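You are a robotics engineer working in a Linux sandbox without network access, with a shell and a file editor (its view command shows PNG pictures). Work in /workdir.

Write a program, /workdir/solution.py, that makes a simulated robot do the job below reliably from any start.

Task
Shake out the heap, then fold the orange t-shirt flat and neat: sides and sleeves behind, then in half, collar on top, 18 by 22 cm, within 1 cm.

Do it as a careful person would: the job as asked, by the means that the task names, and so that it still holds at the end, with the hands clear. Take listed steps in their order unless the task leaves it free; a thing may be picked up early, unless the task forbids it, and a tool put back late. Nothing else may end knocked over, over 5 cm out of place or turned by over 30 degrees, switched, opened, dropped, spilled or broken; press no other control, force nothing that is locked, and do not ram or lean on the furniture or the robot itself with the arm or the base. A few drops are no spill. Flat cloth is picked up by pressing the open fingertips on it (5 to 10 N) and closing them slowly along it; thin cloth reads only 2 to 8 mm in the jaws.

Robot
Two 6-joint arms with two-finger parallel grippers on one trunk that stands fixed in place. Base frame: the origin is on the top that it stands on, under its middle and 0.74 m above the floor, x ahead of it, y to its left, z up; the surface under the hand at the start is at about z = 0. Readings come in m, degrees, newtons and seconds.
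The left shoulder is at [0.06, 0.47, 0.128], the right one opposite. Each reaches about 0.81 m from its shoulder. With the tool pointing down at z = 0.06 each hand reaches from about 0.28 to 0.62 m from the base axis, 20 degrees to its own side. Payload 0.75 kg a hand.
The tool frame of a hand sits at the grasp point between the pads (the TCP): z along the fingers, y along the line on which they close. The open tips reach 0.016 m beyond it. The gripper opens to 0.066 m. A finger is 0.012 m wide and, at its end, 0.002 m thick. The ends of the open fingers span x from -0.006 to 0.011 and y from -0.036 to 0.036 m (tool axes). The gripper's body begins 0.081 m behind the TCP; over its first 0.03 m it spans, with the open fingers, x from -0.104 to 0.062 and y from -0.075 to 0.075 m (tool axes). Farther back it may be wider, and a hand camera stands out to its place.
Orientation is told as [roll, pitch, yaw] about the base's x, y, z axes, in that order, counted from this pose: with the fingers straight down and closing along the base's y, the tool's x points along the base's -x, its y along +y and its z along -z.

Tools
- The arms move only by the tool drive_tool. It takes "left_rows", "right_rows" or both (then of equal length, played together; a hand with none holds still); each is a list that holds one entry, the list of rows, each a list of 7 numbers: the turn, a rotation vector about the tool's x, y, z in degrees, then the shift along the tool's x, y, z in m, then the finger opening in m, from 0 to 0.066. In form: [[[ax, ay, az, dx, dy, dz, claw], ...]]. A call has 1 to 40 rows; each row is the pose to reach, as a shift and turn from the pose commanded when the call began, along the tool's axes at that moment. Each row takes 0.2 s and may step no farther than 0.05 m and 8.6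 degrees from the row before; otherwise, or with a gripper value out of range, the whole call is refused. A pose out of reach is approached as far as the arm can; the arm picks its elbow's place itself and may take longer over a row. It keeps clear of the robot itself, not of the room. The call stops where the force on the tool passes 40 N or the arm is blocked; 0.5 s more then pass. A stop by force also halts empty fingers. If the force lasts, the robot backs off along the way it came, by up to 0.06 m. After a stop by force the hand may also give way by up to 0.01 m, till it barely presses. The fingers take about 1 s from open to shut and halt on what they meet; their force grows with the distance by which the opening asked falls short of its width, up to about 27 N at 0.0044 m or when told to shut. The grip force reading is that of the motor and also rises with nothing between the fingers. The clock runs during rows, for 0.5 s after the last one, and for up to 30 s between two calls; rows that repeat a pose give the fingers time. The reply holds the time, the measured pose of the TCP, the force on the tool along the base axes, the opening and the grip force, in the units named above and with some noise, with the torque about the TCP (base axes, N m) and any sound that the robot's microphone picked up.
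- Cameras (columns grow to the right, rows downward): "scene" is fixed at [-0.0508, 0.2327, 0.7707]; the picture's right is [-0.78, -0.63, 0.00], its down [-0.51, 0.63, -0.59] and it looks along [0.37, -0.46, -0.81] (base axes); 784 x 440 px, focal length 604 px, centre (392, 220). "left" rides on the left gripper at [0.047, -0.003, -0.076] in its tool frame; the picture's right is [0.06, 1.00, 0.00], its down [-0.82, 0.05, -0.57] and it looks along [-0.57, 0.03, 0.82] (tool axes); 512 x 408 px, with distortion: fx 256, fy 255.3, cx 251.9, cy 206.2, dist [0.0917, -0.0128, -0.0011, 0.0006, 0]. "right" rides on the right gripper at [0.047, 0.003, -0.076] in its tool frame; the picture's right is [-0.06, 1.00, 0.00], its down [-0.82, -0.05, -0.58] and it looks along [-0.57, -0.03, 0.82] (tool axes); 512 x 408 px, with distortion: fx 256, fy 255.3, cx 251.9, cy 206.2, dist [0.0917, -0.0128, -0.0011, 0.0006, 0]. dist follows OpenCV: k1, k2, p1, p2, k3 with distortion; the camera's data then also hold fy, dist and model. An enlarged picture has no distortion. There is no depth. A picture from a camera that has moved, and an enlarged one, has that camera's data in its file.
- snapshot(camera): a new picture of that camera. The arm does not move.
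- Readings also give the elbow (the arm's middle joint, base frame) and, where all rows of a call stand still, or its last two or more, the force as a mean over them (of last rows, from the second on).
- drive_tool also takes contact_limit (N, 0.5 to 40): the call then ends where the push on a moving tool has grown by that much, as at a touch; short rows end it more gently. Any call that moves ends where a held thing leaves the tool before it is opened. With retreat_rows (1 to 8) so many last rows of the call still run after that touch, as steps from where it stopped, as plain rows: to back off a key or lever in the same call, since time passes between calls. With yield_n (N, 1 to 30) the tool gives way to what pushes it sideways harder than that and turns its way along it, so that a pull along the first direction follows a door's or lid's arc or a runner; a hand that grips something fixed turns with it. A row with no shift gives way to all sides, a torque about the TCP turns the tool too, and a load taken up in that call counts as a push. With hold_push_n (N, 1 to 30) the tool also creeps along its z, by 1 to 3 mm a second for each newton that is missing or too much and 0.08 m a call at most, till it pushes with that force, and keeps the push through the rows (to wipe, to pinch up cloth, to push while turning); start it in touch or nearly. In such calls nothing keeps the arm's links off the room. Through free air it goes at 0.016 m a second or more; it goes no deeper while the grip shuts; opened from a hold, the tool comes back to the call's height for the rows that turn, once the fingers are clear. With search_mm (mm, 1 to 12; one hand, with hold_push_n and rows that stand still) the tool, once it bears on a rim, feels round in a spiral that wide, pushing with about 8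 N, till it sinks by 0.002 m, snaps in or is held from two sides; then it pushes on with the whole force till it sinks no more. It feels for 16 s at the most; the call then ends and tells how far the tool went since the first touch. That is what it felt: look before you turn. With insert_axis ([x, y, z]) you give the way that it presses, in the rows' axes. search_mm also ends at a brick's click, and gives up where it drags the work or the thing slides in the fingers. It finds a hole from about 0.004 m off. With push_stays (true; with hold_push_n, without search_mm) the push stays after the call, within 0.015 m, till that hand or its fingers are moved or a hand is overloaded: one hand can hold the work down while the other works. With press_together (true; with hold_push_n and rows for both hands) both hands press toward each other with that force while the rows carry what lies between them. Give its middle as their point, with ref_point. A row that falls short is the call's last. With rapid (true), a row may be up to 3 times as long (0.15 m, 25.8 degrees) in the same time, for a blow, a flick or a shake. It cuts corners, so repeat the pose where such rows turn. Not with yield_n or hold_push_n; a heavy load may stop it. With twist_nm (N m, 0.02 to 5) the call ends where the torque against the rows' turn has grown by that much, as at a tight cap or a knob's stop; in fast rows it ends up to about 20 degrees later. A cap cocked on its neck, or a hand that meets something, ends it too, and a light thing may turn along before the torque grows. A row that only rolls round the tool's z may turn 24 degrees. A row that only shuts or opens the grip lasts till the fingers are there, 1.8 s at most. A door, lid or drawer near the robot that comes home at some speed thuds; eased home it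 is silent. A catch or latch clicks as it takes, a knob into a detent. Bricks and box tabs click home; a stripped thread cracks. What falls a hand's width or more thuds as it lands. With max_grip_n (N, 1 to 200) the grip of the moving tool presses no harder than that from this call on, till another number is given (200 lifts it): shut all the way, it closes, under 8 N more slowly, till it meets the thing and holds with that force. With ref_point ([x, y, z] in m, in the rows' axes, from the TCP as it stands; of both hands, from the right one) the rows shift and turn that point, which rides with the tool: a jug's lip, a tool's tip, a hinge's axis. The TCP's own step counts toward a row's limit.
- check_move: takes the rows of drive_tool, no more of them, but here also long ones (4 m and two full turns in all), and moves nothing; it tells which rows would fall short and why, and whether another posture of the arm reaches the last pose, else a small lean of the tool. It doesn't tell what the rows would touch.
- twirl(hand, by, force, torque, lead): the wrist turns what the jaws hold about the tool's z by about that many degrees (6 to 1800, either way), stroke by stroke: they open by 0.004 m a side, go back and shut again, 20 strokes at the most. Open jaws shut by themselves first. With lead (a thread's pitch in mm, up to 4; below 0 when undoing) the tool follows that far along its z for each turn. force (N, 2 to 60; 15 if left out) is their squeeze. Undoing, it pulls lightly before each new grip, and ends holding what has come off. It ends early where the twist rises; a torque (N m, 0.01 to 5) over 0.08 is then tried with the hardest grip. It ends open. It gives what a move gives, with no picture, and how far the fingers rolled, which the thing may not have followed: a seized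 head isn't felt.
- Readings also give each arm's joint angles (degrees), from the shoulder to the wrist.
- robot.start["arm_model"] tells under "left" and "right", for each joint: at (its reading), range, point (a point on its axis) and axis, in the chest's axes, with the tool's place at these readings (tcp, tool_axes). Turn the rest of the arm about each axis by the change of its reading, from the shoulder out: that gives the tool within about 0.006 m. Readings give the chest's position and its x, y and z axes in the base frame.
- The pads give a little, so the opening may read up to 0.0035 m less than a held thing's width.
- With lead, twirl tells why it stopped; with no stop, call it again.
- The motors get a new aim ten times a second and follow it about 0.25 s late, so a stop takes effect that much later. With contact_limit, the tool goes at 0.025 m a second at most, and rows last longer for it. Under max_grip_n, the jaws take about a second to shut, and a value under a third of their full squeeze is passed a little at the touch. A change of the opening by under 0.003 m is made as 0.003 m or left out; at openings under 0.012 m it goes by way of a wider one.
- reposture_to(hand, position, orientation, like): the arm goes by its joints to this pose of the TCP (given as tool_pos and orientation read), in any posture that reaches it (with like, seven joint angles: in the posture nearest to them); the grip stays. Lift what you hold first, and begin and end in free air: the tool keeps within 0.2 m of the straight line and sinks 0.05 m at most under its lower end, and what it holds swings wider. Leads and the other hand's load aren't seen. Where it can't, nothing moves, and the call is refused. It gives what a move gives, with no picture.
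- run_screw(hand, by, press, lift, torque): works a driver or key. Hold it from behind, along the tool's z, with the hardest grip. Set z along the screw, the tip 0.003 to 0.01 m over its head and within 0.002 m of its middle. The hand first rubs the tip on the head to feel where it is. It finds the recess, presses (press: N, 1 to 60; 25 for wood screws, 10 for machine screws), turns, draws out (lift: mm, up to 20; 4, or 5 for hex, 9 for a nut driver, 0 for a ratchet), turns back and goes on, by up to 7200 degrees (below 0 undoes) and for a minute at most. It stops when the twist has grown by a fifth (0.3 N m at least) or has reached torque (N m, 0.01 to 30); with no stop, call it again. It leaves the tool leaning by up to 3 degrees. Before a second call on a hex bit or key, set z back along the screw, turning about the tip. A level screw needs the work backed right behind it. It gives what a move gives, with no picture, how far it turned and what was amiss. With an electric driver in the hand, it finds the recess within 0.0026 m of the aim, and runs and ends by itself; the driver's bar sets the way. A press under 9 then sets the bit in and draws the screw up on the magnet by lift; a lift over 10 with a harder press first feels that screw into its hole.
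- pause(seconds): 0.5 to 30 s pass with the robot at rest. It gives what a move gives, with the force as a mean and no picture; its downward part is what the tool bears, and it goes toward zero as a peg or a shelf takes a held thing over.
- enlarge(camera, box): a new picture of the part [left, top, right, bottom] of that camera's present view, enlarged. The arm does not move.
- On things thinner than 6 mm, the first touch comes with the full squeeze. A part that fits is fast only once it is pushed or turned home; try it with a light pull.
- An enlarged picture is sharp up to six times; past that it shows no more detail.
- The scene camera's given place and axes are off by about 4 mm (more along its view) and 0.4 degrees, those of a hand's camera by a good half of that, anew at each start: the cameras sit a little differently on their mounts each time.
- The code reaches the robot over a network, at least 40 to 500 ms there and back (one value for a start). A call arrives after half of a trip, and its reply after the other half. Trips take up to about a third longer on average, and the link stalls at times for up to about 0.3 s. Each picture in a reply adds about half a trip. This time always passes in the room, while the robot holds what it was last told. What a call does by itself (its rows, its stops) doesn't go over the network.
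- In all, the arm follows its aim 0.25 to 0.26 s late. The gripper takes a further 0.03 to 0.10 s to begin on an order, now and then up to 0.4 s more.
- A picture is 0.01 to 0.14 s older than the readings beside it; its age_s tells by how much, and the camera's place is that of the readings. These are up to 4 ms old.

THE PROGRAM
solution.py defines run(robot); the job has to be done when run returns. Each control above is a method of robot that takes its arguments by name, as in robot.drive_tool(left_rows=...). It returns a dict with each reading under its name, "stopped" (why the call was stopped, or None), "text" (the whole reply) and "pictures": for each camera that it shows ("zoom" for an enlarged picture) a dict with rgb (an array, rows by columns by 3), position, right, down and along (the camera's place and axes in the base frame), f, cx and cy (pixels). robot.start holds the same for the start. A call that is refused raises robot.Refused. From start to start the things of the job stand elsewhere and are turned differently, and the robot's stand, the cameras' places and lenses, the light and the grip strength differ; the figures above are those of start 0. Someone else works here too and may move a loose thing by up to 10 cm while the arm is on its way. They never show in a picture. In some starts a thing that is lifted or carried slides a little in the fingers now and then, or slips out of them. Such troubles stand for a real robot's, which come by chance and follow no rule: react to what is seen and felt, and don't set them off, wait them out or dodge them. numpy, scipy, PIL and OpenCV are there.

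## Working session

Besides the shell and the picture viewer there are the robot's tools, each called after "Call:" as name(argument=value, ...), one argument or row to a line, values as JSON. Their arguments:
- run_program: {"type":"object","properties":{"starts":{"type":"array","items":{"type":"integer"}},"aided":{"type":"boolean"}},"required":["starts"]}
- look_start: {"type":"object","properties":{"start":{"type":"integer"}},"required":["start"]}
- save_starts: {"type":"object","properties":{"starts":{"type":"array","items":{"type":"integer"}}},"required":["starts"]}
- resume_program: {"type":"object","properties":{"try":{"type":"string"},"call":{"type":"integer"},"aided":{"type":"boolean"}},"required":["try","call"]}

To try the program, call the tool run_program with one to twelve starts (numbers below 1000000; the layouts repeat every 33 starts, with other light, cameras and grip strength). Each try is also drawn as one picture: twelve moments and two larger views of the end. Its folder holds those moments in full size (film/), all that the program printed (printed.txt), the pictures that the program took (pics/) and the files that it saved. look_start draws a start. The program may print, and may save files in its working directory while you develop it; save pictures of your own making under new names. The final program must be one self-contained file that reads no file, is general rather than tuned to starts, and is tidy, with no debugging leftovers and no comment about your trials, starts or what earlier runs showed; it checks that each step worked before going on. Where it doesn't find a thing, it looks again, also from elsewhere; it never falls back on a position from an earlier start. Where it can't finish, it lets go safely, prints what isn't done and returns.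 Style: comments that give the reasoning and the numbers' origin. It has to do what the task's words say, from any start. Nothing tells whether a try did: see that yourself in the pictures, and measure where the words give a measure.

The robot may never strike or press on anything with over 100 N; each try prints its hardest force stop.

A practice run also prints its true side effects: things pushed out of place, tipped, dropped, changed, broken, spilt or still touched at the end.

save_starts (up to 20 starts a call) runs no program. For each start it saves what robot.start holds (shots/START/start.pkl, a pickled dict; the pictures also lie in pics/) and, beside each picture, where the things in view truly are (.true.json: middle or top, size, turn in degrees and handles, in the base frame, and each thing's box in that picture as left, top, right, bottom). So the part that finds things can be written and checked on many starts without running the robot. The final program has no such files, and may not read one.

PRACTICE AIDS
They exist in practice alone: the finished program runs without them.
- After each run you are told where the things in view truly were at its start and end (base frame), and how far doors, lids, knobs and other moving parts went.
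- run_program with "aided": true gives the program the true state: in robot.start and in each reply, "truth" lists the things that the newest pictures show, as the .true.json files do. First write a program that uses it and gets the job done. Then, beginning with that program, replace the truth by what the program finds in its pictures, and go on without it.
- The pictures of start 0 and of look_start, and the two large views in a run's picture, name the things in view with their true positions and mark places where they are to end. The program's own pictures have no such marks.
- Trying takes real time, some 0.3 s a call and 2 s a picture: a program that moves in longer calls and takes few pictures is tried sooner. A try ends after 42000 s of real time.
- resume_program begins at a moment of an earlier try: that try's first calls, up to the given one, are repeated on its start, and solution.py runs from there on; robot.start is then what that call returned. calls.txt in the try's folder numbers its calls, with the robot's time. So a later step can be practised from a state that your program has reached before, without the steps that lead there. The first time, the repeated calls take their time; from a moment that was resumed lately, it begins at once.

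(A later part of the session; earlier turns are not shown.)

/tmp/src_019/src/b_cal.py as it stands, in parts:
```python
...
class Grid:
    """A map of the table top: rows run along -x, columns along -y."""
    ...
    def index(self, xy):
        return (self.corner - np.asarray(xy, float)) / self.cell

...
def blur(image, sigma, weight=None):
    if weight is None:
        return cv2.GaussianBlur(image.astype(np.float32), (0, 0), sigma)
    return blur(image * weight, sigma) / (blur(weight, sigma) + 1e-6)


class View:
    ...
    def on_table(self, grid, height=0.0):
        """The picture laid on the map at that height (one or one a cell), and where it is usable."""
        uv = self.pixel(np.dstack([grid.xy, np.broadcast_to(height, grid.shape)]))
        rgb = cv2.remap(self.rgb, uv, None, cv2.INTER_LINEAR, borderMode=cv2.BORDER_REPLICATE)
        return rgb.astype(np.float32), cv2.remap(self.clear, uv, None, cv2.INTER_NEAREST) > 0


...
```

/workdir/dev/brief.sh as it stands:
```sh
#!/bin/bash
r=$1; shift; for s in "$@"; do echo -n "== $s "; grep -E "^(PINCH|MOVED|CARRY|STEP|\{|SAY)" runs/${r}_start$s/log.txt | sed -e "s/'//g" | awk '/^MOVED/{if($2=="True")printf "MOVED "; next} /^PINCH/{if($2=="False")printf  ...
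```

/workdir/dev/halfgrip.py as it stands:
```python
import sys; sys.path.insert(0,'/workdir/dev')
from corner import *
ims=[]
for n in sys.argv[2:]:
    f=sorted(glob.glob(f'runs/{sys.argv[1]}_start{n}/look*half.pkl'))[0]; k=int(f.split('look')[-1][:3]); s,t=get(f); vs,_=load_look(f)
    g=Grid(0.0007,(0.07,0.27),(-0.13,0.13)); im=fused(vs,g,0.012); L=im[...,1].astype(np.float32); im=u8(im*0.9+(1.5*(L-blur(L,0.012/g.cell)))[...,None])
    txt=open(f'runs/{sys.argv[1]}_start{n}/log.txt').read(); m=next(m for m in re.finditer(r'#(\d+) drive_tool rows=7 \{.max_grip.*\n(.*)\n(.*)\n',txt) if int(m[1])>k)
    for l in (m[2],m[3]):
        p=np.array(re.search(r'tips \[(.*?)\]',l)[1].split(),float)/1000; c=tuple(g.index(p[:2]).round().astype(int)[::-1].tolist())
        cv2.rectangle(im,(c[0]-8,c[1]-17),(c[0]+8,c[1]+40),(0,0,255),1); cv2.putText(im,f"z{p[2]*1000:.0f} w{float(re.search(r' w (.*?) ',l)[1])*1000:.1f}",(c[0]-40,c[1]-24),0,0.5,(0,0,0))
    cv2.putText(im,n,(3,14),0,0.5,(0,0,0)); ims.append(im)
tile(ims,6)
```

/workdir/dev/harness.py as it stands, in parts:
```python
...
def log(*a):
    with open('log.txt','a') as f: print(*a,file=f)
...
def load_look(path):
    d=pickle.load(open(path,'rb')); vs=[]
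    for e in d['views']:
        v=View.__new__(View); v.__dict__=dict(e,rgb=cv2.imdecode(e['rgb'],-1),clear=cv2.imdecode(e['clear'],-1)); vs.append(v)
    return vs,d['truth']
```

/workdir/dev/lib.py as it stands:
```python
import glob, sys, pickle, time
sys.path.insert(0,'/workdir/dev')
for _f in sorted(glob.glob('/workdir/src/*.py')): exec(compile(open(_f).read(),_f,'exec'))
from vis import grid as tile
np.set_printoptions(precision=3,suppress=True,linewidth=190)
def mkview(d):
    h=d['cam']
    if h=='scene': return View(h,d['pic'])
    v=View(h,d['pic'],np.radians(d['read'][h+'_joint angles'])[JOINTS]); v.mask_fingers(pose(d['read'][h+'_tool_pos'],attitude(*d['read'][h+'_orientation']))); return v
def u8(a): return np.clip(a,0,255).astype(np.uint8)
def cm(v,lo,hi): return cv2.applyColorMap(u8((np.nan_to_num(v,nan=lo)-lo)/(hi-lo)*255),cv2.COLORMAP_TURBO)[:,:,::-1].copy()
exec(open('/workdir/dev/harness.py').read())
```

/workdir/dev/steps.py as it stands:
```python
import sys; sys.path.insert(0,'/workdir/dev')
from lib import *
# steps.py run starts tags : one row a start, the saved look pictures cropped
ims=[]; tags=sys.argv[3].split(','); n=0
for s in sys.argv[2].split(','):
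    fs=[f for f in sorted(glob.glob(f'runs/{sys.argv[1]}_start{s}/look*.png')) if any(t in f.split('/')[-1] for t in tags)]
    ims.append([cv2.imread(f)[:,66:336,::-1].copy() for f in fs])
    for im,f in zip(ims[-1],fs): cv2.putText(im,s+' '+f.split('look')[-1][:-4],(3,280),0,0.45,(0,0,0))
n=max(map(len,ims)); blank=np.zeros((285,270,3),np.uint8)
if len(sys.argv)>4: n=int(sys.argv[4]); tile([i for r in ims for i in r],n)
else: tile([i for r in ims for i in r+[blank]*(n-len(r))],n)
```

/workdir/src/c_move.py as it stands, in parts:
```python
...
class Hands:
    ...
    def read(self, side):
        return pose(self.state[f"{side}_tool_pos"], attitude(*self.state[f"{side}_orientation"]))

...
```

```bash
cd /workdir; S="24 25 26 27 28 29 30 31 44 33 34 35"; python3 dev/edges.py 020 $S; bash dev/brief.sh 020 $S | sed -e 's/{steps: 16, //'; rm -f /tmp/m.png; python3 dev/steps.py 020 24,25,26,27,28,29,30,31,44,35 half,end 6
```

```text
 24 first  81  85  87  87  93  93  88  88  98  88 z39 | strip 159 169 169 171 175 175 175 178 188 174 z38 | end 179 187 185 184 179 len 209 205 211 207 211 true 208 182 207 179 z47
 25 first  71  73  73  71  75  75  72  70  70  78 z37 | strip 145 153 159 165 165 169 169 169 175 181 z48 | end 169 173 175 175 171 len 205 191 195 183 191 true 186 167 196 170 z43
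 26 first  82  84  78  77  71  71  67  69  79  83 z43 | strip 155 165 165 163 161 155 155 159 169 175 z41 | end 175 177 175 175 173 len 211 213 213 217 219 true 214 170 208 166 z58
 27 first  70  75  79  75  71  68  67  67  77  83 z41 | strip 143 151 153 155 155 154 151 155 169 178 z46 | end 174 174 174 170 170 len 225 216 218 215 214 true 209 176 216 164 z51
 28 first  88  87  83  81  79  80  79  83  90 100 z45 | strip 157 159 161 161 161 161 162 165 176 181 z46 | end 185 185 181 182 173 len 219 213 217 207 207 true 200 183 214 173 z45
 29 first  76  76  74  68  66  63  69  73  89  89 z40 | strip 157 161 159 155 153 150 151 157 175 181 z50 | end 171 176 175 176 175 len 214 217 215 223 228 true 220 167 209 172 z53
 30 first  77  79  79  81  79  81  76  76  82  84 z35 | strip 161 161 164 163 161 161 157 162 165 167 z50 | end 163 165 168 165 165 len 223 219 211 222 229 true 164 218 164 218 z47
 31 first  71  71  71  69  69  67  66  68  80  88 z38 | strip 157 161 161 163 165 162 163 165 179 182 z44 | end 167 173 169 169 169 len 221 221 227 219 227 true 217 164 216 166 z45
 44 first  84  84  82  80  72  68  67  72  86  93 z39 | strip 171 172 169 167 161 159 153 153 169 175 z43 | end 173 177 175 175 173 len 213 211 217 214 215 true 208 176 211 165 z47
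 33 first  68  72  69  71  73  77  76  76  82  86 z38
 34 first  77  81  79  78  78  76  74  76  82  99 z37
 35 first  83  79  83  83  87  89  82  82  86  88 z37 | strip 149 150 155 163 163 165 161 165 173 177 z48 | end 175 175 178 175 169 len 211 214 205 209 217 true 171 207 164 218 z57
== 24 hem: .082, top: .082, sum: .454, alpha: 50, yaw: 90}
SH(.074 .233 [.403,-.059] 3.3°) O(.158 .306 [.542,-.022] 7.5°) C(.157 .428 [.53,-.018] 8.8°) S(.159 .410 [.513,-.027] 1.5°) H(.159 .429 [.478,-.001] 1.8°) Fl(.158 .433 [.53,.002] -1.0°) Fr(.123 .434 [.532,-.027] -.3°) HALF(.085 .433 [.532,.015] -2.8°) end(.092 .211 [.533,.01] -1.1°) RECT [.187 .218]
== 25 hem: .078, top: .082, sum: .454, alpha: 50, yaw: 90}
SH(.082 .210 [.347,-.156] 34.2°) O(.157 .300 [.541,-.02] 2.6°) C(.157 .423 [.533,-.015] 2.4°) S(.157 .413 [.523,-.02] 3.5°) H(.157 .421 [.494,.001] .9°) Fl(.157 .427 [.53,-.004] 1.4°) Fr(.116 .428 [.53,-.034] -.1°) HALF(.079 .431 [.534,.001] -.6°) end(.087 .205 [.528,.003] -.8°) RECT [.177 .206]
== 26 hem: .082, top: .082, sum: .454, alpha: 65, yaw: 105}
SH(.073 .232 [.343,-.064] 43.9°) O(.157 .302 [.545,-.024] 5.6°) C(.158 .422 [.537,-.021] 5.6°) S(.159 .412 [.535,-.025] 7.7°) H(.158 .424 [.5,.012] .6°) Fl(.156 .430 [.528,-.001] 1.9°) Fr(.119 .432 [.524,-.022] -2.8°) HALF(.082 .433 [.525,.016] -.9°) end(.088 .215 [.533,.02] -1.2°) RECT [.179 .222]
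== 27 hem: .078, top: .082, sum: .454, alpha: 65, yaw: 105}
SH(.075 .233 [.407,-.044] 46.8°) O(.158 .306 [.544,-.019] 7.1°) C(.157 .431 [.52,-.009] 7.3°) S(.159 .428 [.518,-.01] 8.0°) H(.158 .432 [.486,.012] .2°) Fl(.158 .436 [.528,-0.] .9°) Fr(.116 .435 [.526,-.029] -3.1°) HALF(.076 .431 [.524,.009] -2.5°) end(.086 .221 [.526,.018] -6.0°) RECT [.176 .226]
== 28 hem: .082, top: .082, sum: .454, alpha: 65, yaw: 125}
SH(.074 .235 [.371,-.103] 43.6°) O(.157 .299 [.544,-.019] 2.2°) C(.157 .426 [.532,-.006] 1.7°) S(.157 .399 [.508,-.006] 3.1°) H(.157 .428 [.486,-0.] -.2°) Fl(.157 .430 [.525,-.001] .1°) Fr(.121 .432 [.526,-.023] -2.7°) HALF(.080 .427 [.523,.011] 2.1°) end(.090 .218 [.522,.011] .4°) RECT [.187 .221]
== 29 hem: .078, top: .082, sum: .454, alpha: 65, yaw: 125}
SH(.074 .229 [.276,-.039] 4.7°) O(.157 .304 [.546,-.019] 7.1°) C(.157 .427 [.535,-.02] 7.8°) S(.158 .406 [.518,-.02] 7.3°) H(.158 .425 [.478,.007] 1.8°) Fl(.158 .425 [.529,.001] 1.2°) Fr(.115 .430 [.525,-.032] -2.9°) HALF(.079 .424 [.526,-0.] .6°) end(.088 .225 [.537,.015] -3.6°) RECT [.178 .231]
== 30 hem: .082, top: .082, sum: .454, alpha: 50, yaw: 90}
SH(.073 .214 [.388,-.026] 4.5°) O(.157 .299 [.538,-.022] 4.0°) C(.157 .427 [.516,-.03] 6.4°) S(.159 .402 [.487,-.048] 11.0°) H(.160 .418 [.479,-.03] 6.9°) Fl(.158 .440 [.529,-.001] -.4°) Fr(.119 .434 [.531,-.029] -2.2°) HALF(.081 .435 [.526,-.002] 1.7°) end(.083 .224 [.535,-.002] 3.3°) RECT [.168 .229]
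== 31 hem: .078, top: .082, sum: .454, alpha: 50, yaw: 90}
SH(.074 .234 [.354,-.044] 51.9°) O(.158 .310 [.539,-.017] 9.1°) C(.158 .425 [.53,-.006] 7.4°) S(.160 .416 [.521,-.01] 8.9°) H(.159 .434 [.49,-.003] 1.4°) Fl(.159 .434 [.529,-.005] 1.3°) Fr(.114 .436 [.528,-.04] -.6°) HALF(.081 .435 [.528,-.005] -1.1°) end(.085 .226 [.536,-.003] -.5°) RECT [.173 .232]
== 44 hem: .082, top: .082, sum: .454, alpha: 65, yaw: 105}
SH(.075 .234 [.372,-.089] 41.5°) O(.159 .312 [.54,-.023] 9.4°) C(.158 .422 [.53,-.017] 1.0°) S(.159 .394 [.507,-.021] 11.4°) H(.159 .423 [.478,.014] .4°) Fl(.158 .433 [.531,-.001] 1.0°) Fr(.119 .430 [.522,-.021] -4.6°) HALF(.084 .426 [.523,.006] -1.1°) end(.088 .217 [.523,.007] -.8°) RECT [.177 .222]
== 33 hem: .078, top: .082, sum: .454, alpha: 65, yaw: 105}
SH(.078 .200 [.293,-.115] 25.2°) O(.159 .301 [.544,-.017] .5°) C(.158 .437 [.538,-.008] -.5°) S(.158 .422 [.526,-.01] .6°) H(.158 .438 [.514,-.004] .4°) Fl(.157 .442 [.529,-.005] .7°) Fr(.115 .439 [.53,-.031] -2.7°) SH(.074 .435 [.519,.001] 3.8°) SH(.074 .435 [.519,-.001] 4.6°) SH(.074 .435 [.519,0.] 4.3°) SH(.075 .433 [.518,-0.] 4.5°) SH(.074 .433 [.518,-.001] 4.7°) SH(.060 .240 [.398,-.239] 31.8°) EMPTY[.0031,.0] SH(.058 .237 [.397,-.237] 3.3°) EMPTY[.0042,.0] SH(.057 .234 [.397,-.233] 27.7°) EMPTY[.0034,.0] SH(.057 .232 [.397,-.233] 27.4°) EMPTY[.0047,.0] 
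== 34 hem: .082, top: .082, sum: .454, alpha: 65, yaw: 125}
SH(.074 .233 [.395,-.048] 34.5°) O(.157 .306 [.542,-.019] 7.7°) C(.158 .425 [.534,-.014] 8.1°) S(.159 .409 [.519,-.017] 9.3°) H(.158 .423 [.49,.005] .8°) Fl(.157 .433 [.528,0.] -.4°) Fr(.118 .433 [.526,-.035] -3.1°) SH(.082 .431 [.516,-.002] 4.3°) SH(.096 .224 [.406,.201] -32.9°) EMPTY[.0,.0042] SH(.095 .222 [.404,.196] -31.6°) EMPTY[.0,.0046] SH(.095 .222 [.404,.194] -3.2°) EMPTY[.0,.0041] SH(.095 .222 [.403,.19] -28.2°) EMPTY[.0,.0043] SH(.095 .220 [.401,.19] -29.1°) EMPTY[.0,.0038] SH(.095 .223 [.403,.189] -29.0°) EMPTY[.001,.0053] SH(.094 .222 [.398,.192] -29.0°) SH(.121 .262 [.482,-.142] 7.0°) 
== 35 hem: .078, top: .082, sum: .454, alpha: 65, yaw: 125}
SH(.074 .228 [.284,.023] 43.9°) O(.157 .308 [.541,-.028] 8.5°) C(.158 .421 [.531,-.021] 8.1°) S(.158 .414 [.525,-.016] 9.6°) H(.157 .422 [.494,.001] .7°) Fl(.156 .428 [.528,-.004] -.2°) Fr(.120 .429 [.531,-.033] -.2°) HALF(.078 .429 [.531,.012] 2.2°) end(.087 .218 [.535,.008] 2.4°) RECT [.178 .221]
```

View /tmp/m.png

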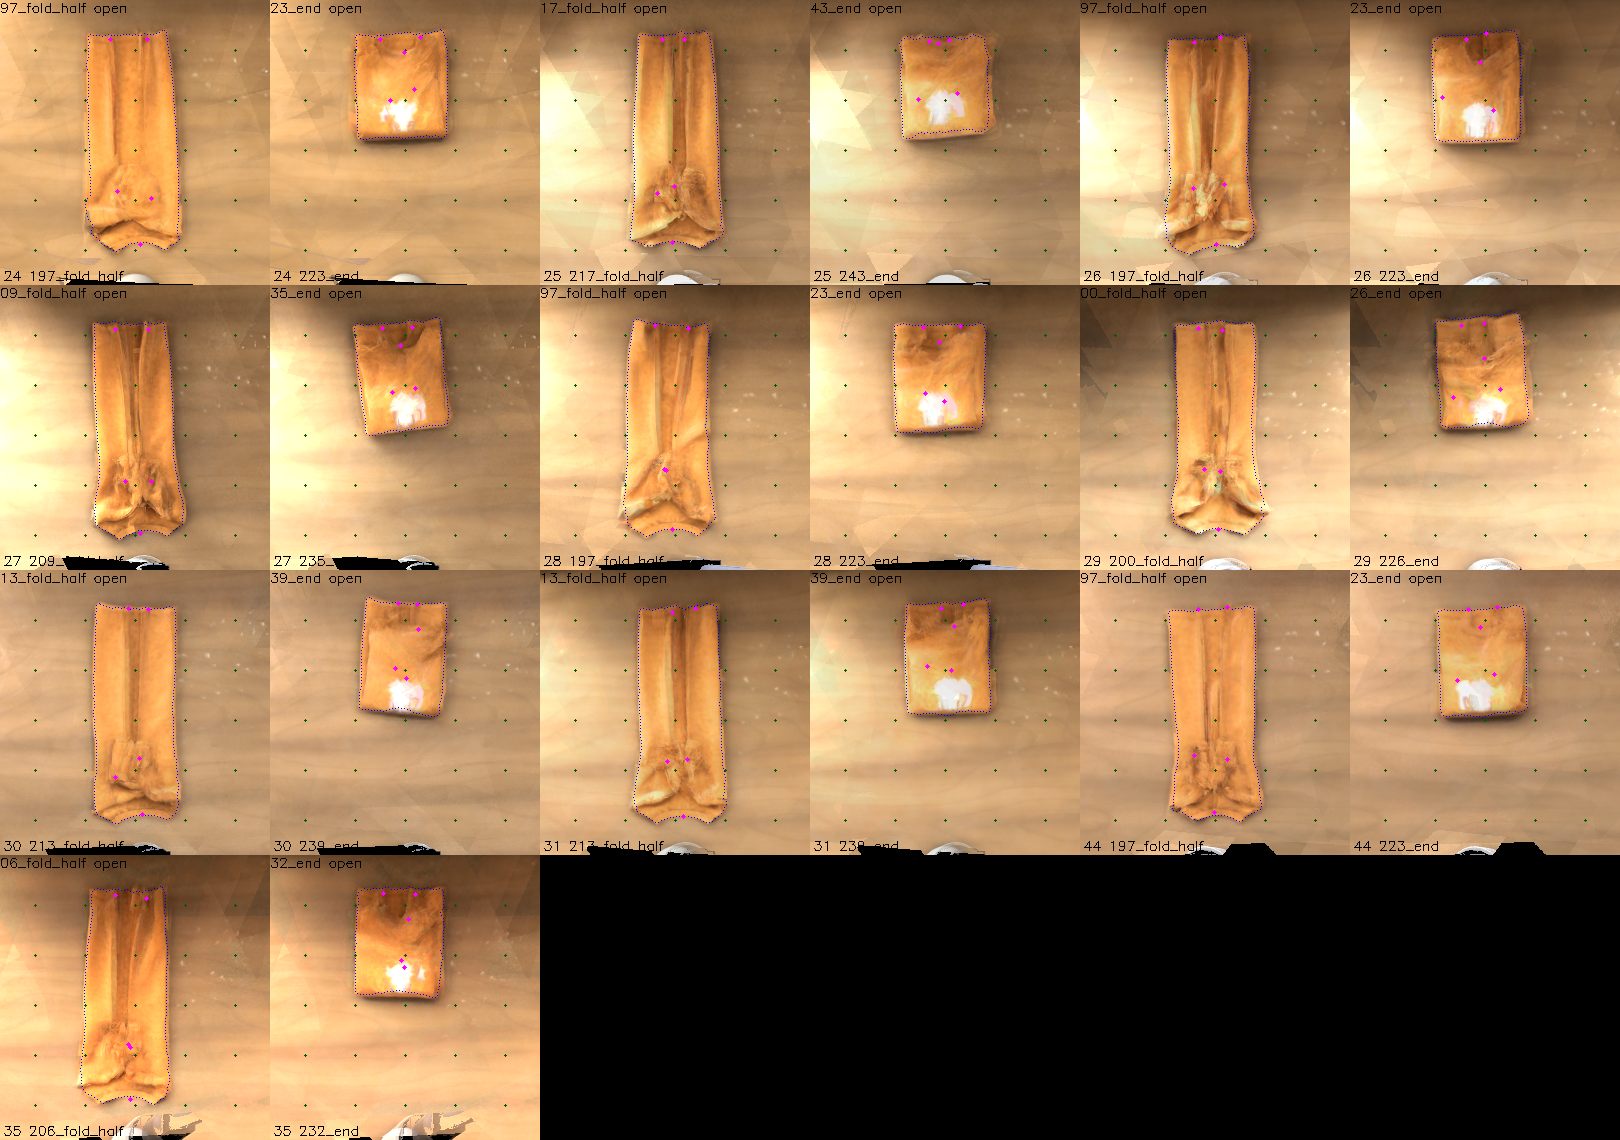

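```bash
cd /workdir; rm -f /tmp/m.png; python3 dev/steps.py 020 33,34 sider,shake_out 6; grep -A1 "^STEP" runs/020_start33/log.txt | sed -n 19,24p; grep -A1 "^STEP" runs/020_start34/log.txt | sed -n 19,24p; ls runs/020_start29/film; cat dev/zoom.py; cat dev/lib.py
```

```text
STEP fold_sider half 0.115 len 0.439 crooked 0.002 at [ 0.53  -0.031] turn -2.7 over 0.018 0.087 white 0 rect [0.334 0.44 ]
EDGES [117 115 112 114 118 120 120 120 126 130] [109 115 115 115 113 115 115 181 193 124] top [427 423 433 425 408] hem [ 0  0 -1  3  3]
--
STEP shake_out half 0.074 len 0.435 crooked 0.003 at [0.519 0.001] turn 3.8 over 0.002 0.036 white 0 rect [0.175 0.438]
EDGES [76 76 73 74 76 75 70 68 67 64] [ 73  76  76  73  72  78  83  92  99 109] top [357 425 425 416 418] hem [-1  3  1  2  2]
--
STEP fold_sider half 0.118 len 0.433 crooked 0.003 at [ 0.526 -0.035] turn -3.1 over 0.02 0.081 white 0 rect [0.336 0.434]
EDGES [119 119 119 118 118 116 114 116 122 139] [116 120 118 118 118 118 119 193 187 131] top [419 417 431 419 405] hem [-1 -1 -1 -1  1]
--
STEP shake_out half 0.082 len 0.431 crooked 0.003 at [ 0.516 -0.002] turn 4.3 over 0.003 0.038 white 0 rect [0.19  0.435]
EDGES [85 84 83 80 77 74 67 62 61 68] [ 82  85  84  81  78  85  90  99 108 119] top [395 421 420 407 409] hem [-1 -2  0  1  0]
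--
00_0s.png
01_23s.png
02_45s.png
03_68s.png
04_89s.png
05_115s.png
06_149s.png
07_177s.png
08_205s.png
09_250s.png
10_293s.png
11_343s.png
import sys,warnings; sys.path.insert(0,'/workdir/dev')
from lib import *
# zoom.py x0 x1 y0 y1 height cols viewindex|f files...
x0,x1,y0,y1,h=map(float,sys.argv[1:6]); cols=int(sys.argv[6]); g=Grid(max((y1-y0)*cols/1600,0.0005),(x0,x1),(y0,y1)); ims=[]
for f in sys.argv[8:]:
    vs,t=load_look(f)
    for k in sys.argv[7].split(','):
        if k=='f': im=fused(vs,g,h)
        else:
            rgb,u=vs[int(k)].on_table(g,h); im=u8(rgb*u[...,None])
        L=im[...,1].astype(np.float32); im=u8(im*0.9+(1.2*(L-blur(L,0.012/g.cell)))[...,None])
        if t:
            for m in list(t[0]['own_corners'])+[t[0]['neck']]: cv2.circle(im,tuple(g.index(m[:2]).round().astype(int)[::-1].tolist()),3,(255,0,255),-1)
        for x in np.arange(0,0.6,0.05):
            for y in np.arange(-0.35,0.36,0.05): cv2.circle(im,tuple(g.index((x,y)).round().astype(int)[::-1].tolist()),1,(0,90,0),-1)
        cv2.putText(im,f.replace('runs/','')[:-4],(3,12),0,0.45,(0,0,0)); ims.append(im)
tile(ims,cols)
import glob, sys, pickle, time
sys.path.insert(0,'/workdir/dev')
for _f in sorted(glob.glob('/workdir/src/*.py')): exec(compile(open(_f).read(),_f,'exec'))
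from vis import grid as tile
np.set_printoptions(precision=3,suppress=True,linewidth=190)
def mkview(d):
    h=d['cam']
    if h=='scene': return View(h,d['pic'])
    v=View(h,d['pic'],np.radians(d['read'][h+'_joint angles'])[JOINTS]); v.mask_fingers(pose(d['read'][h+'_tool_pos'],attitude(*d['read'][h+'_orientation']))); return v
def u8(a): return np.clip(a,0,255).astype(np.uint8)
def cm(v,lo,hi): return cv2.applyColorMap(u8((np.nan_to_num(v,nan=lo)-lo)/(hi-lo)*255),cv2.COLORMAP_TURBO)[:,:,::-1].copy()
exec(open('/workdir/dev/harness.py').read())
```

View /tmp/m.png

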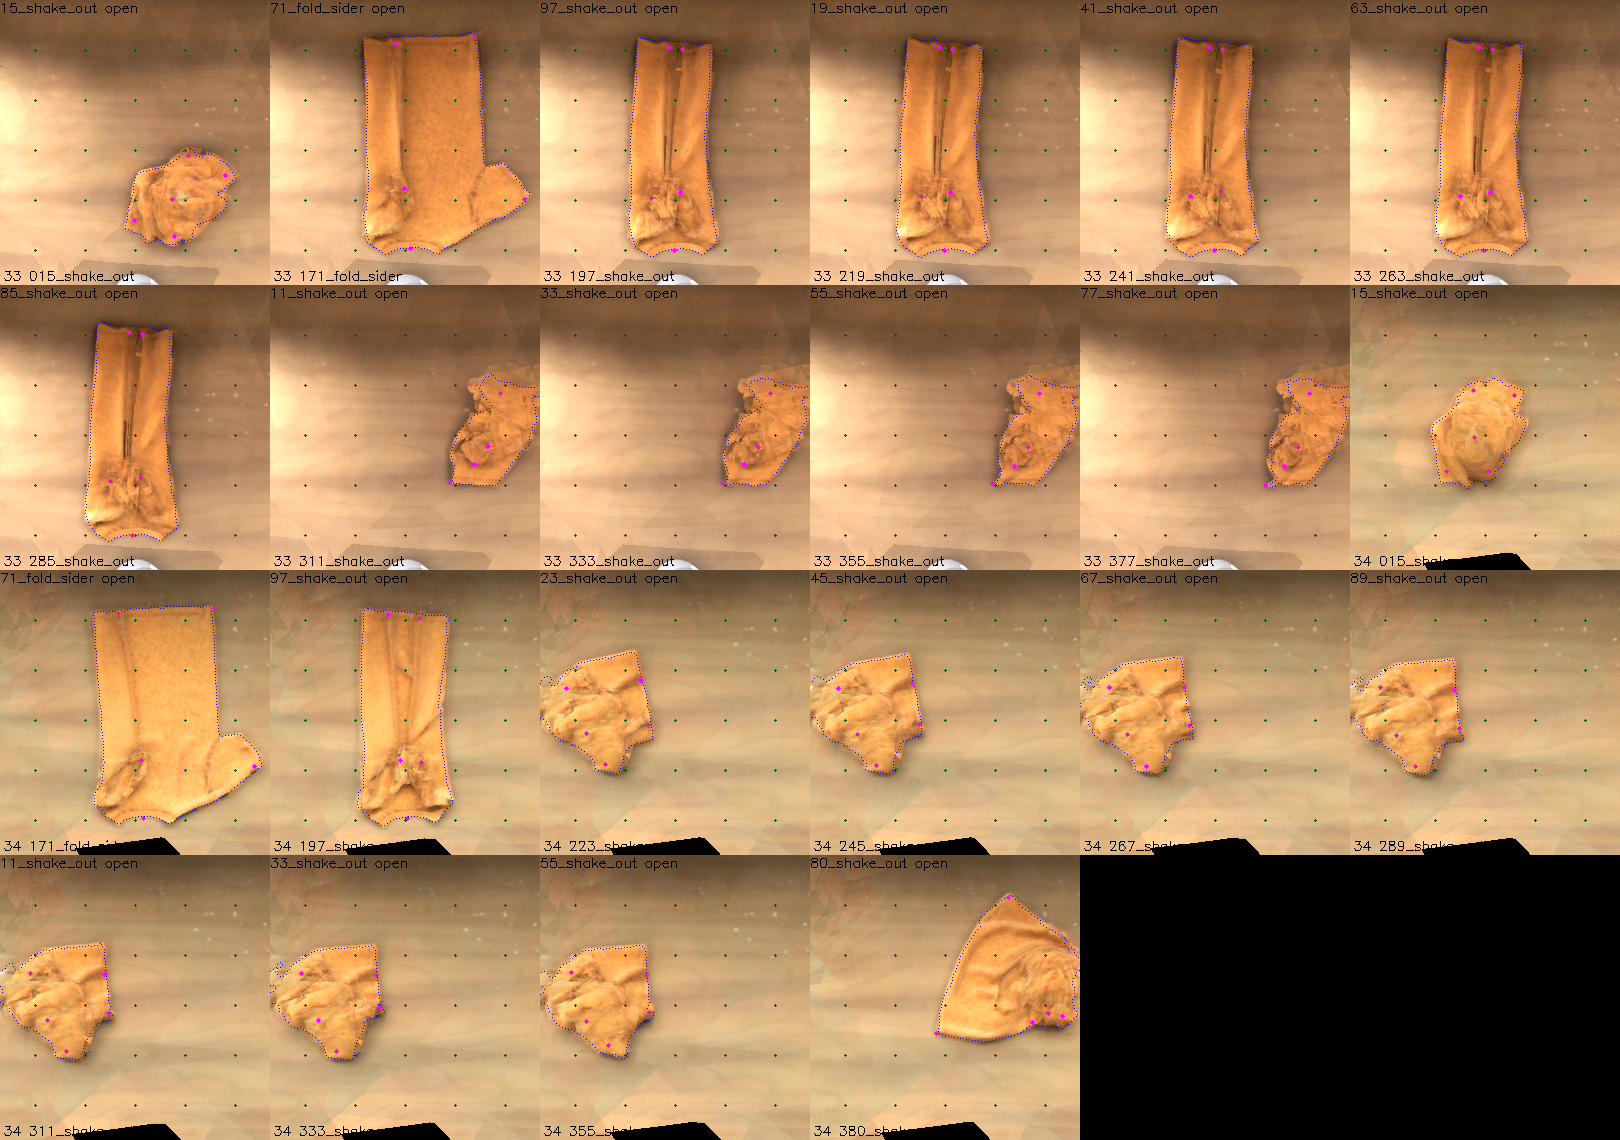

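View /workdir/runs/020_start29/film.png

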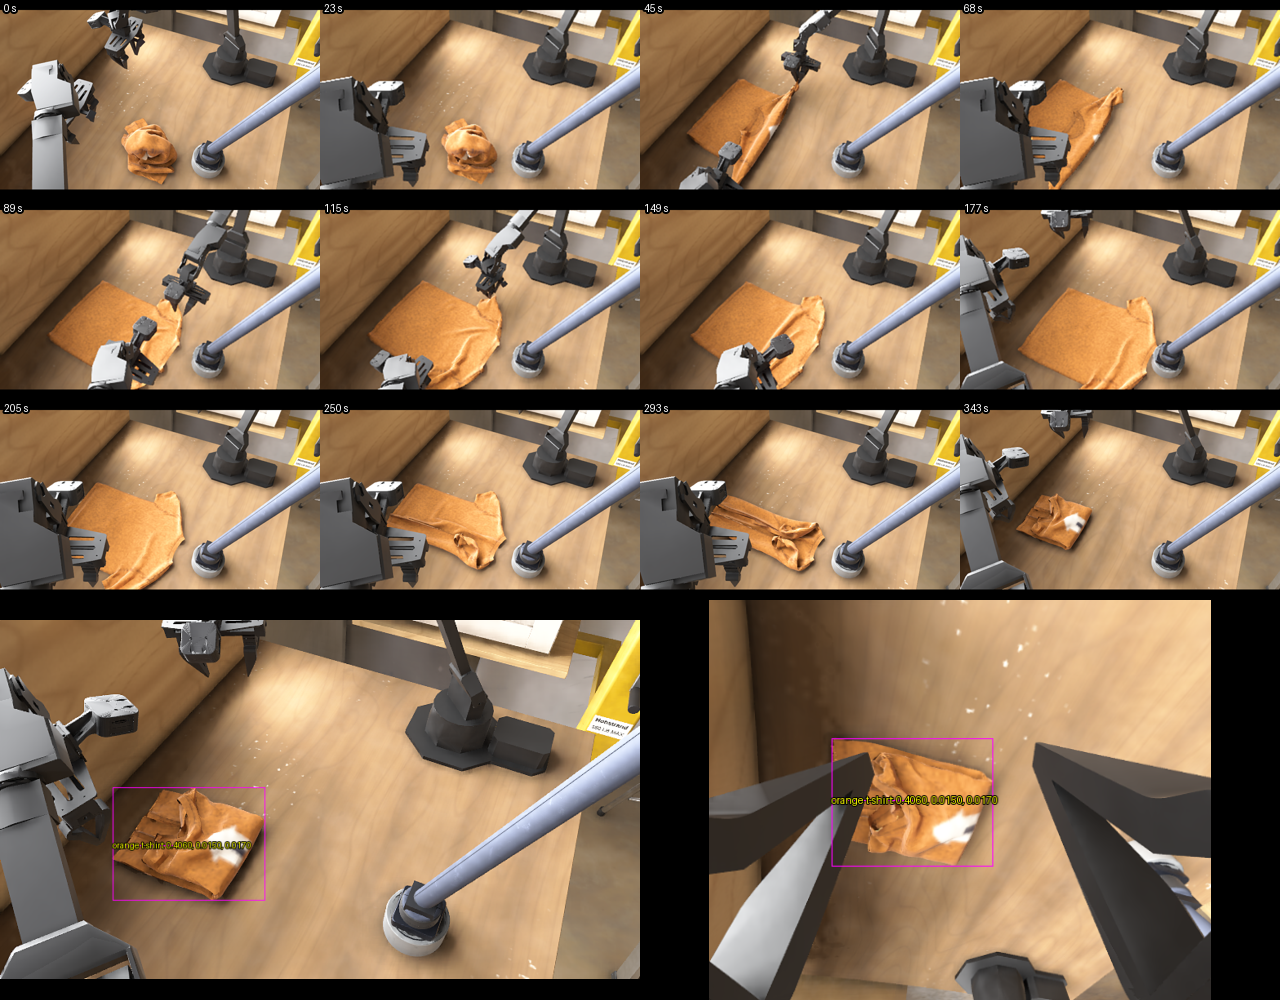

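```bash
cd /workdir; cat > dev/tops.py <<'EOF'
import sys; sys.path.insert(0,'/workdir/dev')
from lib import *
# tops.py tag views cols run_start...
ims=[]
for n in sys.argv[4:]:
    r,s=n.split('_'); fs=sorted(glob.glob(f'runs/{r}_start{s}/look*{sys.argv[1]}*.pkl'))
    if not fs: continue
    vs,t=load_look(fs[-1]); c=np.array(t[0]['corners'])[:,:2].mean(0) if t else np.array([0.42,0.0])
    for k in sys.argv[2].split(','):
        g=Grid(0.0009,(c[0]-0.14,c[0]+0.14),(c[1]-0.12,c[1]+0.12)); rgb,u=vs[int(k)].on_table(g,0.025); im=u8(rgb*(150/np.median(rgb[...,1])))
        L=im[...,1].astype(np.float32); im=u8(im*0.9+(1.0*(L-blur(L,0.012/g.cell)))[...,None])
        if t: cv2.circle(im,tuple(g.index(t[0]['neck'][:2]).round().astype(int)[::-1].tolist()),3,(255,0,255),-1)
        cv2.putText(im,n+(f" z{t[0]['top_z']*1000:.0f}" if t else ''),(3,12),0,0.45,(0,0,0)); ims.append(im)
tile(ims,int(sys.argv[3]))
EOF
rm -f /tmp/m.png; python3 dev/tops.py end 5 6 019_12 019_15 019_16 019_17 019_19 019_20 019_21 019_22 020_24 020_25 020_26 020_27 020_28 020_29 020_30 020_31 020_44 020_35
```

```text
(no output)
```

View /tmp/m.png

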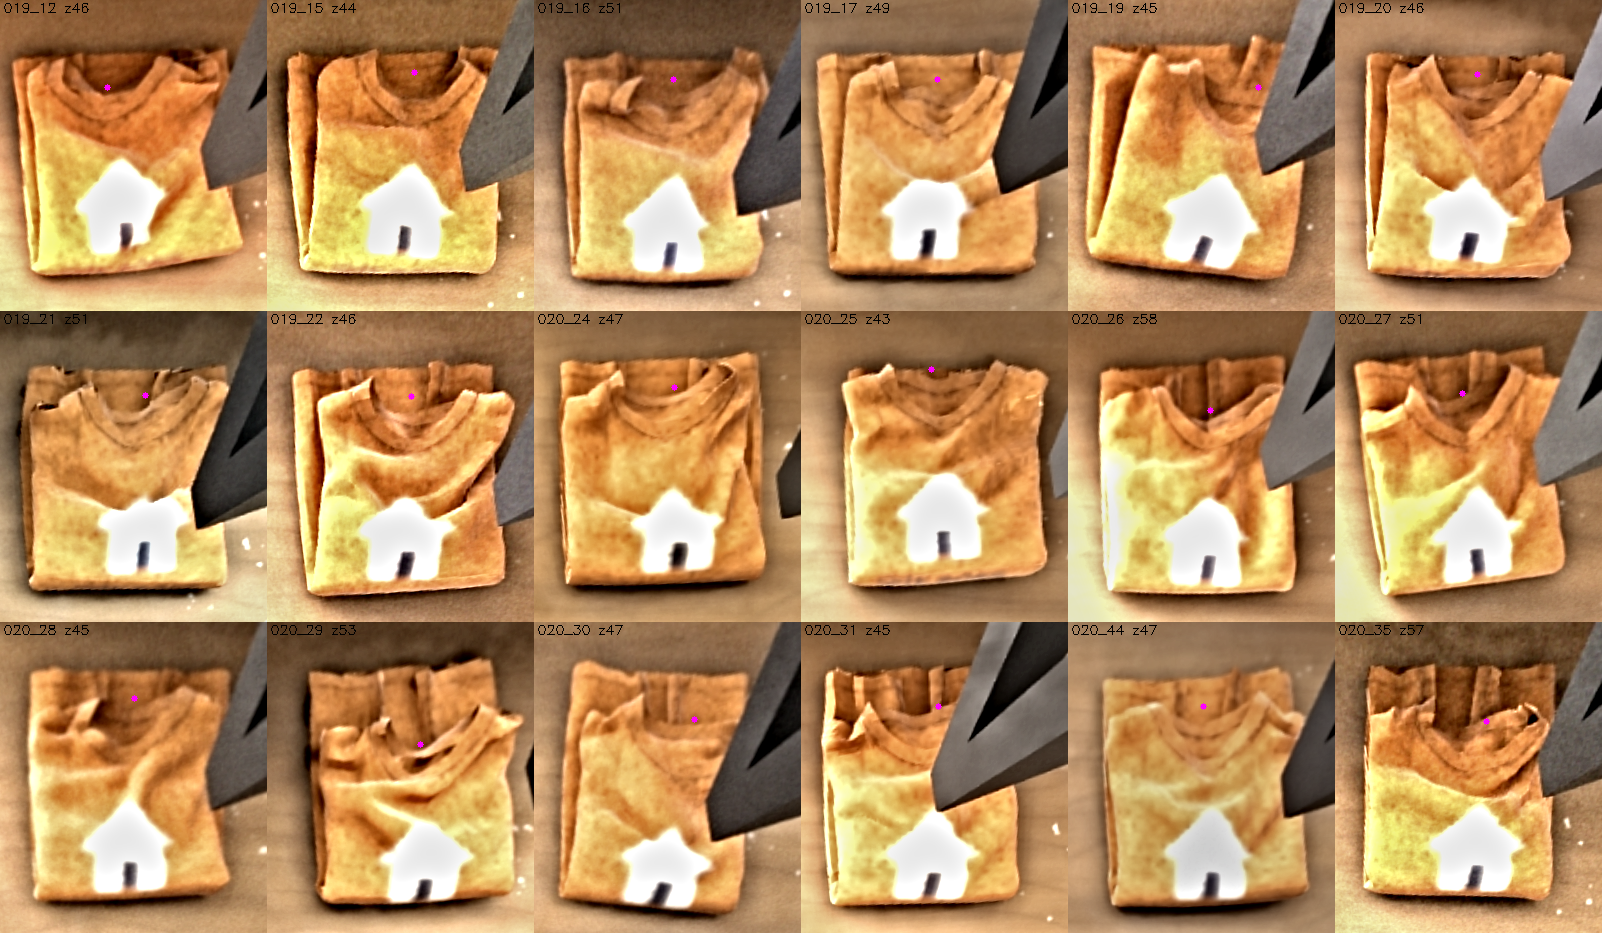

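```bash
cd /workdir; cat > dev/halfan.py <<'EOF'
import sys,re; sys.path.insert(0,'/workdir/dev')
from lib import *
for n in sys.argv[1:]:
    r,s=n.split('_'); txt=open(f'runs/{r}_start{s}/log.txt').read()
    i=txt.rfind('STEP fold_half'); j=txt.rfind('STEP end')
    if j<0: continue
    tr=[eval(re.findall(r'truth (\{.*\})',txt[:k])[-1]) for k in (i,j)]
    calls=re.findall(r'#(\d+) drive_tool rows=(\d+) (\{.*?\}).*\n +l tips \[(.*?)\].* w (\S+) .*\n +r tips \[(.*?)\].* w (\S+) ',txt[i:j])
    k=next(a for a,c in enumerate(calls) if 'max_grip' in c[2]); 
    P=lambda c:(np.array(c[3].split(),float),np.array(c[5].split(),float))
    last=max(a for a,c in enumerate(calls) if float(c[4])<0.02 and float(c[6])<0.02)
    hem=[np.array(t['own_corners'])[:2,0].mean()*1000 for t in tr]; c=np.array(tr[1]['corners'])[:,0]*1000; crease=np.sort(c)[:2].mean()
    a,b=P(calls[k]),P(calls[last])
    print(n,f'hem {hem[0]:.0f}->{hem[1]:.0f} ({hem[1]-hem[0]:+.0f}) neck0 {tr[0]["neck"][0]*1000:.0f} neck1 {tr[1]["neck"][0]*1000:.0f} crease {crease:.0f} len {hem[1]-crease:.0f} pinch x {a[0][0]:.0f} {a[1][0]:.0f} z {a[0][2]:.0f} {a[1][2]:.0f} land x {b[0][0]:.0f} {b[1][0]:.0f} z {b[0][2]:.0f} {b[1][2]:.0f} mid {(a[0][0]+a[1][0]+b[0][0]+b[1][0])/4:.0f} crease-mid {crease-(a[0][0]+a[1][0]+b[0][0]+b[1][0])/4:.0f} w',*[f'{float(calls[q][4])*1000:.1f}/{float(calls[q][6])*1000:.1f}' for q in (k,last)])
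EOF
python3 dev/halfan.py 019_12 019_13 019_15 019_16 019_17 019_18 019_19 019_20 019_21 019_22 019_23 020_24 020_25 020_26 020_27 020_28 020_29 020_30 020_31 020_44 020_35; cat dev/corner.py | head -20; rm -f /tmp/m.png; python3 dev/halfgrip.py 020 24 25 26 27 28 29 30 31 44 35
```

```text
019_12 hem 514->518 (+4) neck0 107 neck1 486 crease 328 len 190 pinch x 126 139 z 7 8 land x 475 481 z 40 40 mid 305 crease-mid 23 w 6.6/4.7 4.3/3.5
019_13 hem 520->541 (+21) neck0 122 neck1 494 crease 330 len 210 pinch x 150 140 z 8 6 land x 460 455 z 39 39 mid 301 crease-mid 29 w 3.8/3.5 3.6/3.4
019_15 hem 518->530 (+11) neck0 109 neck1 505 crease 330 len 200 pinch x 126 122 z 5 8 land x 485 483 z 40 39 mid 304 crease-mid 26 w 4.0/2.8 3.7/2.8
019_16 hem 519->525 (+6) neck0 114 neck1 494 crease 324 len 200 pinch x 128 119 z 7 6 land x 470 468 z 41 39 mid 296 crease-mid 28 w 2.9/3.0 2.9/3.0
019_17 hem 516->522 (+6) neck0 112 neck1 493 crease 324 len 198 pinch x 123 138 z 7 7 land x 472 457 z 40 39 mid 298 crease-mid 26 w 3.7/4.0 3.6/3.9
019_18 hem 510->516 (+6) neck0 101 neck1 488 crease 316 len 200 pinch x 121 113 z 6 7 land x 479 469 z 40 37 mid 296 crease-mid 20 w 2.7/2.4 2.4/2.2
019_19 hem 510->523 (+13) neck0 104 neck1 485 crease 320 len 204 pinch x 137 116 z 4 6 land x 481 467 z 40 40 mid 300 crease-mid 19 w 2.2/1.8 1.8/1.8
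019_20 hem 524->525 (+1) neck0 112 neck1 501 crease 326 len 198 pinch x 121 135 z 7 6 land x 483 472 z 40 40 mid 303 crease-mid 24 w 8.5/7.4 3.4/2.2
019_21 hem 524->536 (+12) neck0 121 neck1 506 crease 339 len 198 pinch x 138 131 z 7 6 land x 475 481 z 40 40 mid 306 crease-mid 33 w 8.5/8.1 3.1/3.8
019_22 hem 528->546 (+18) neck0 117 neck1 509 crease 343 len 203 pinch x 135 131 z 6 5 land x 484 467 z 39 40 mid 304 crease-mid 39 w 4.6/7.8 3.9/3.7
019_23 hem 514->524 (+10) neck0 100 neck1 497 crease 325 len 199 pinch x 109 127 z 6 8 land x 479 469 z 41 40 mid 296 crease-mid 29 w 3.0/7.5 2.7/3.5
020_24 hem 522->524 (+2) neck0 112 neck1 496 crease 321 len 203 pinch x 138 135 z 7 7 land x 446 462 z 39 39 mid 295 crease-mid 26 w 4.4/4.4 4.4/3.6
020_25 hem 522->519 (-3) neck0 116 neck1 514 crease 331 len 188 pinch x 139 142 z 7 7 land x 452 452 z 40 39 mid 296 crease-mid 35 w 3.7/7.0 3.5/6.4
020_26 hem 520->528 (+8) neck0 112 neck1 476 crease 320 len 208 pinch x 131 137 z 8 7 land x 445 441 z 40 39 mid 288 crease-mid 31 w 5.0/4.6 5.0/4.6
020_27 hem 512->514 (+3) neck0 105 neck1 479 crease 308 len 207 pinch x 131 137 z 6 8 land x 434 441 z 39 39 mid 286 crease-mid 22 w 5.9/4.5 5.0/4.2
020_28 hem 516->516 (+0) neck0 112 neck1 485 crease 310 len 206 pinch x 141 137 z 9 7 land x 440 430 z 39 39 mid 287 crease-mid 23 w 4.6/4.8 3.9/4.4
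020_29 hem 512->522 (+10) neck0 111 neck1 454 crease 316 len 205 pinch x 141 149 z 7 10 land x 437 435 z 39 40 mid 290 crease-mid 26 w 4.2/5.0 4.0/5.0
020_30 hem 522->532 (+10) neck0 111 neck1 481 crease 320 len 212 pinch x 134 127 z 7 6 land x 449 445 z 39 39 mid 289 crease-mid 31 w 4.0/5.4 4.0/4.4
020_31 hem 520->528 (+8) neck0 109 neck1 488 crease 316 len 212 pinch x 133 130 z 7 8 land x 444 456 z 40 40 mid 291 crease-mid 25 w 6.4/7.3 3.4/5.9
020_44 hem 523->523 (+0) neck0 116 neck1 485 crease 316 len 208 pinch x 140 141 z 7 7 land x 429 434 z 40 39 mid 286 crease-mid 29 w 5.5/4.3 5.5/3.9
020_35 hem 517->522 (+5) neck0 112 neck1 471 crease 314 len 208 pinch x 147 129 z 7 6 land x 448 449 z 39 40 mid 293 crease-mid 21 w 4.9/3.8 4.6/3.8
import sys; sys.path.insert(0,'/workdir/dev')
from lib import *
def get(f):
    if not os.path.exists(f+'.sight'): pickle.dump(Sight(load_look(f)[0]).__dict__,open(f+'.sight','wb'))
    s=Sight.__new__(Sight); s.__dict__=pickle.load(open(f+'.sight','rb')); return s,pickle.load(open(f,'rb'))['truth'][0]
if __name__=='__main__':
  for n in sys.argv[2:]:
    out=n+' '; F0=None
    for tag in ('sidel','sider','half','end'):
        fs=sorted(glob.glob(f'runs/{sys.argv[1]}_start{n}/look*{tag}.pkl'))
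        if not fs: continue
        s,t=get(fs[0]); F=Layout(s); F0=F0 or F; F.set_axes(F0.origin,F0.u); c=np.array(t['own_corners']); uv=F.uv(c[:,:2]); uv=uv[:2][np.argsort(-uv[:2,1])]
        u=F.hem(0.0)+0.02
        out+=f"| {tag} L {F.edge('left',u)*1000:3.0f} c {uv[0,1]*1000:3.0f} R {F.edge('right',u)*1000:3.0f} c {-uv[1,1]*1000:3.0f} "
        if tag!='end': out+=f"({F.edge('left',0.2)*1000:3.0f} {F.edge('right',0.2)*1000:3.0f}) "
    print(out)
```

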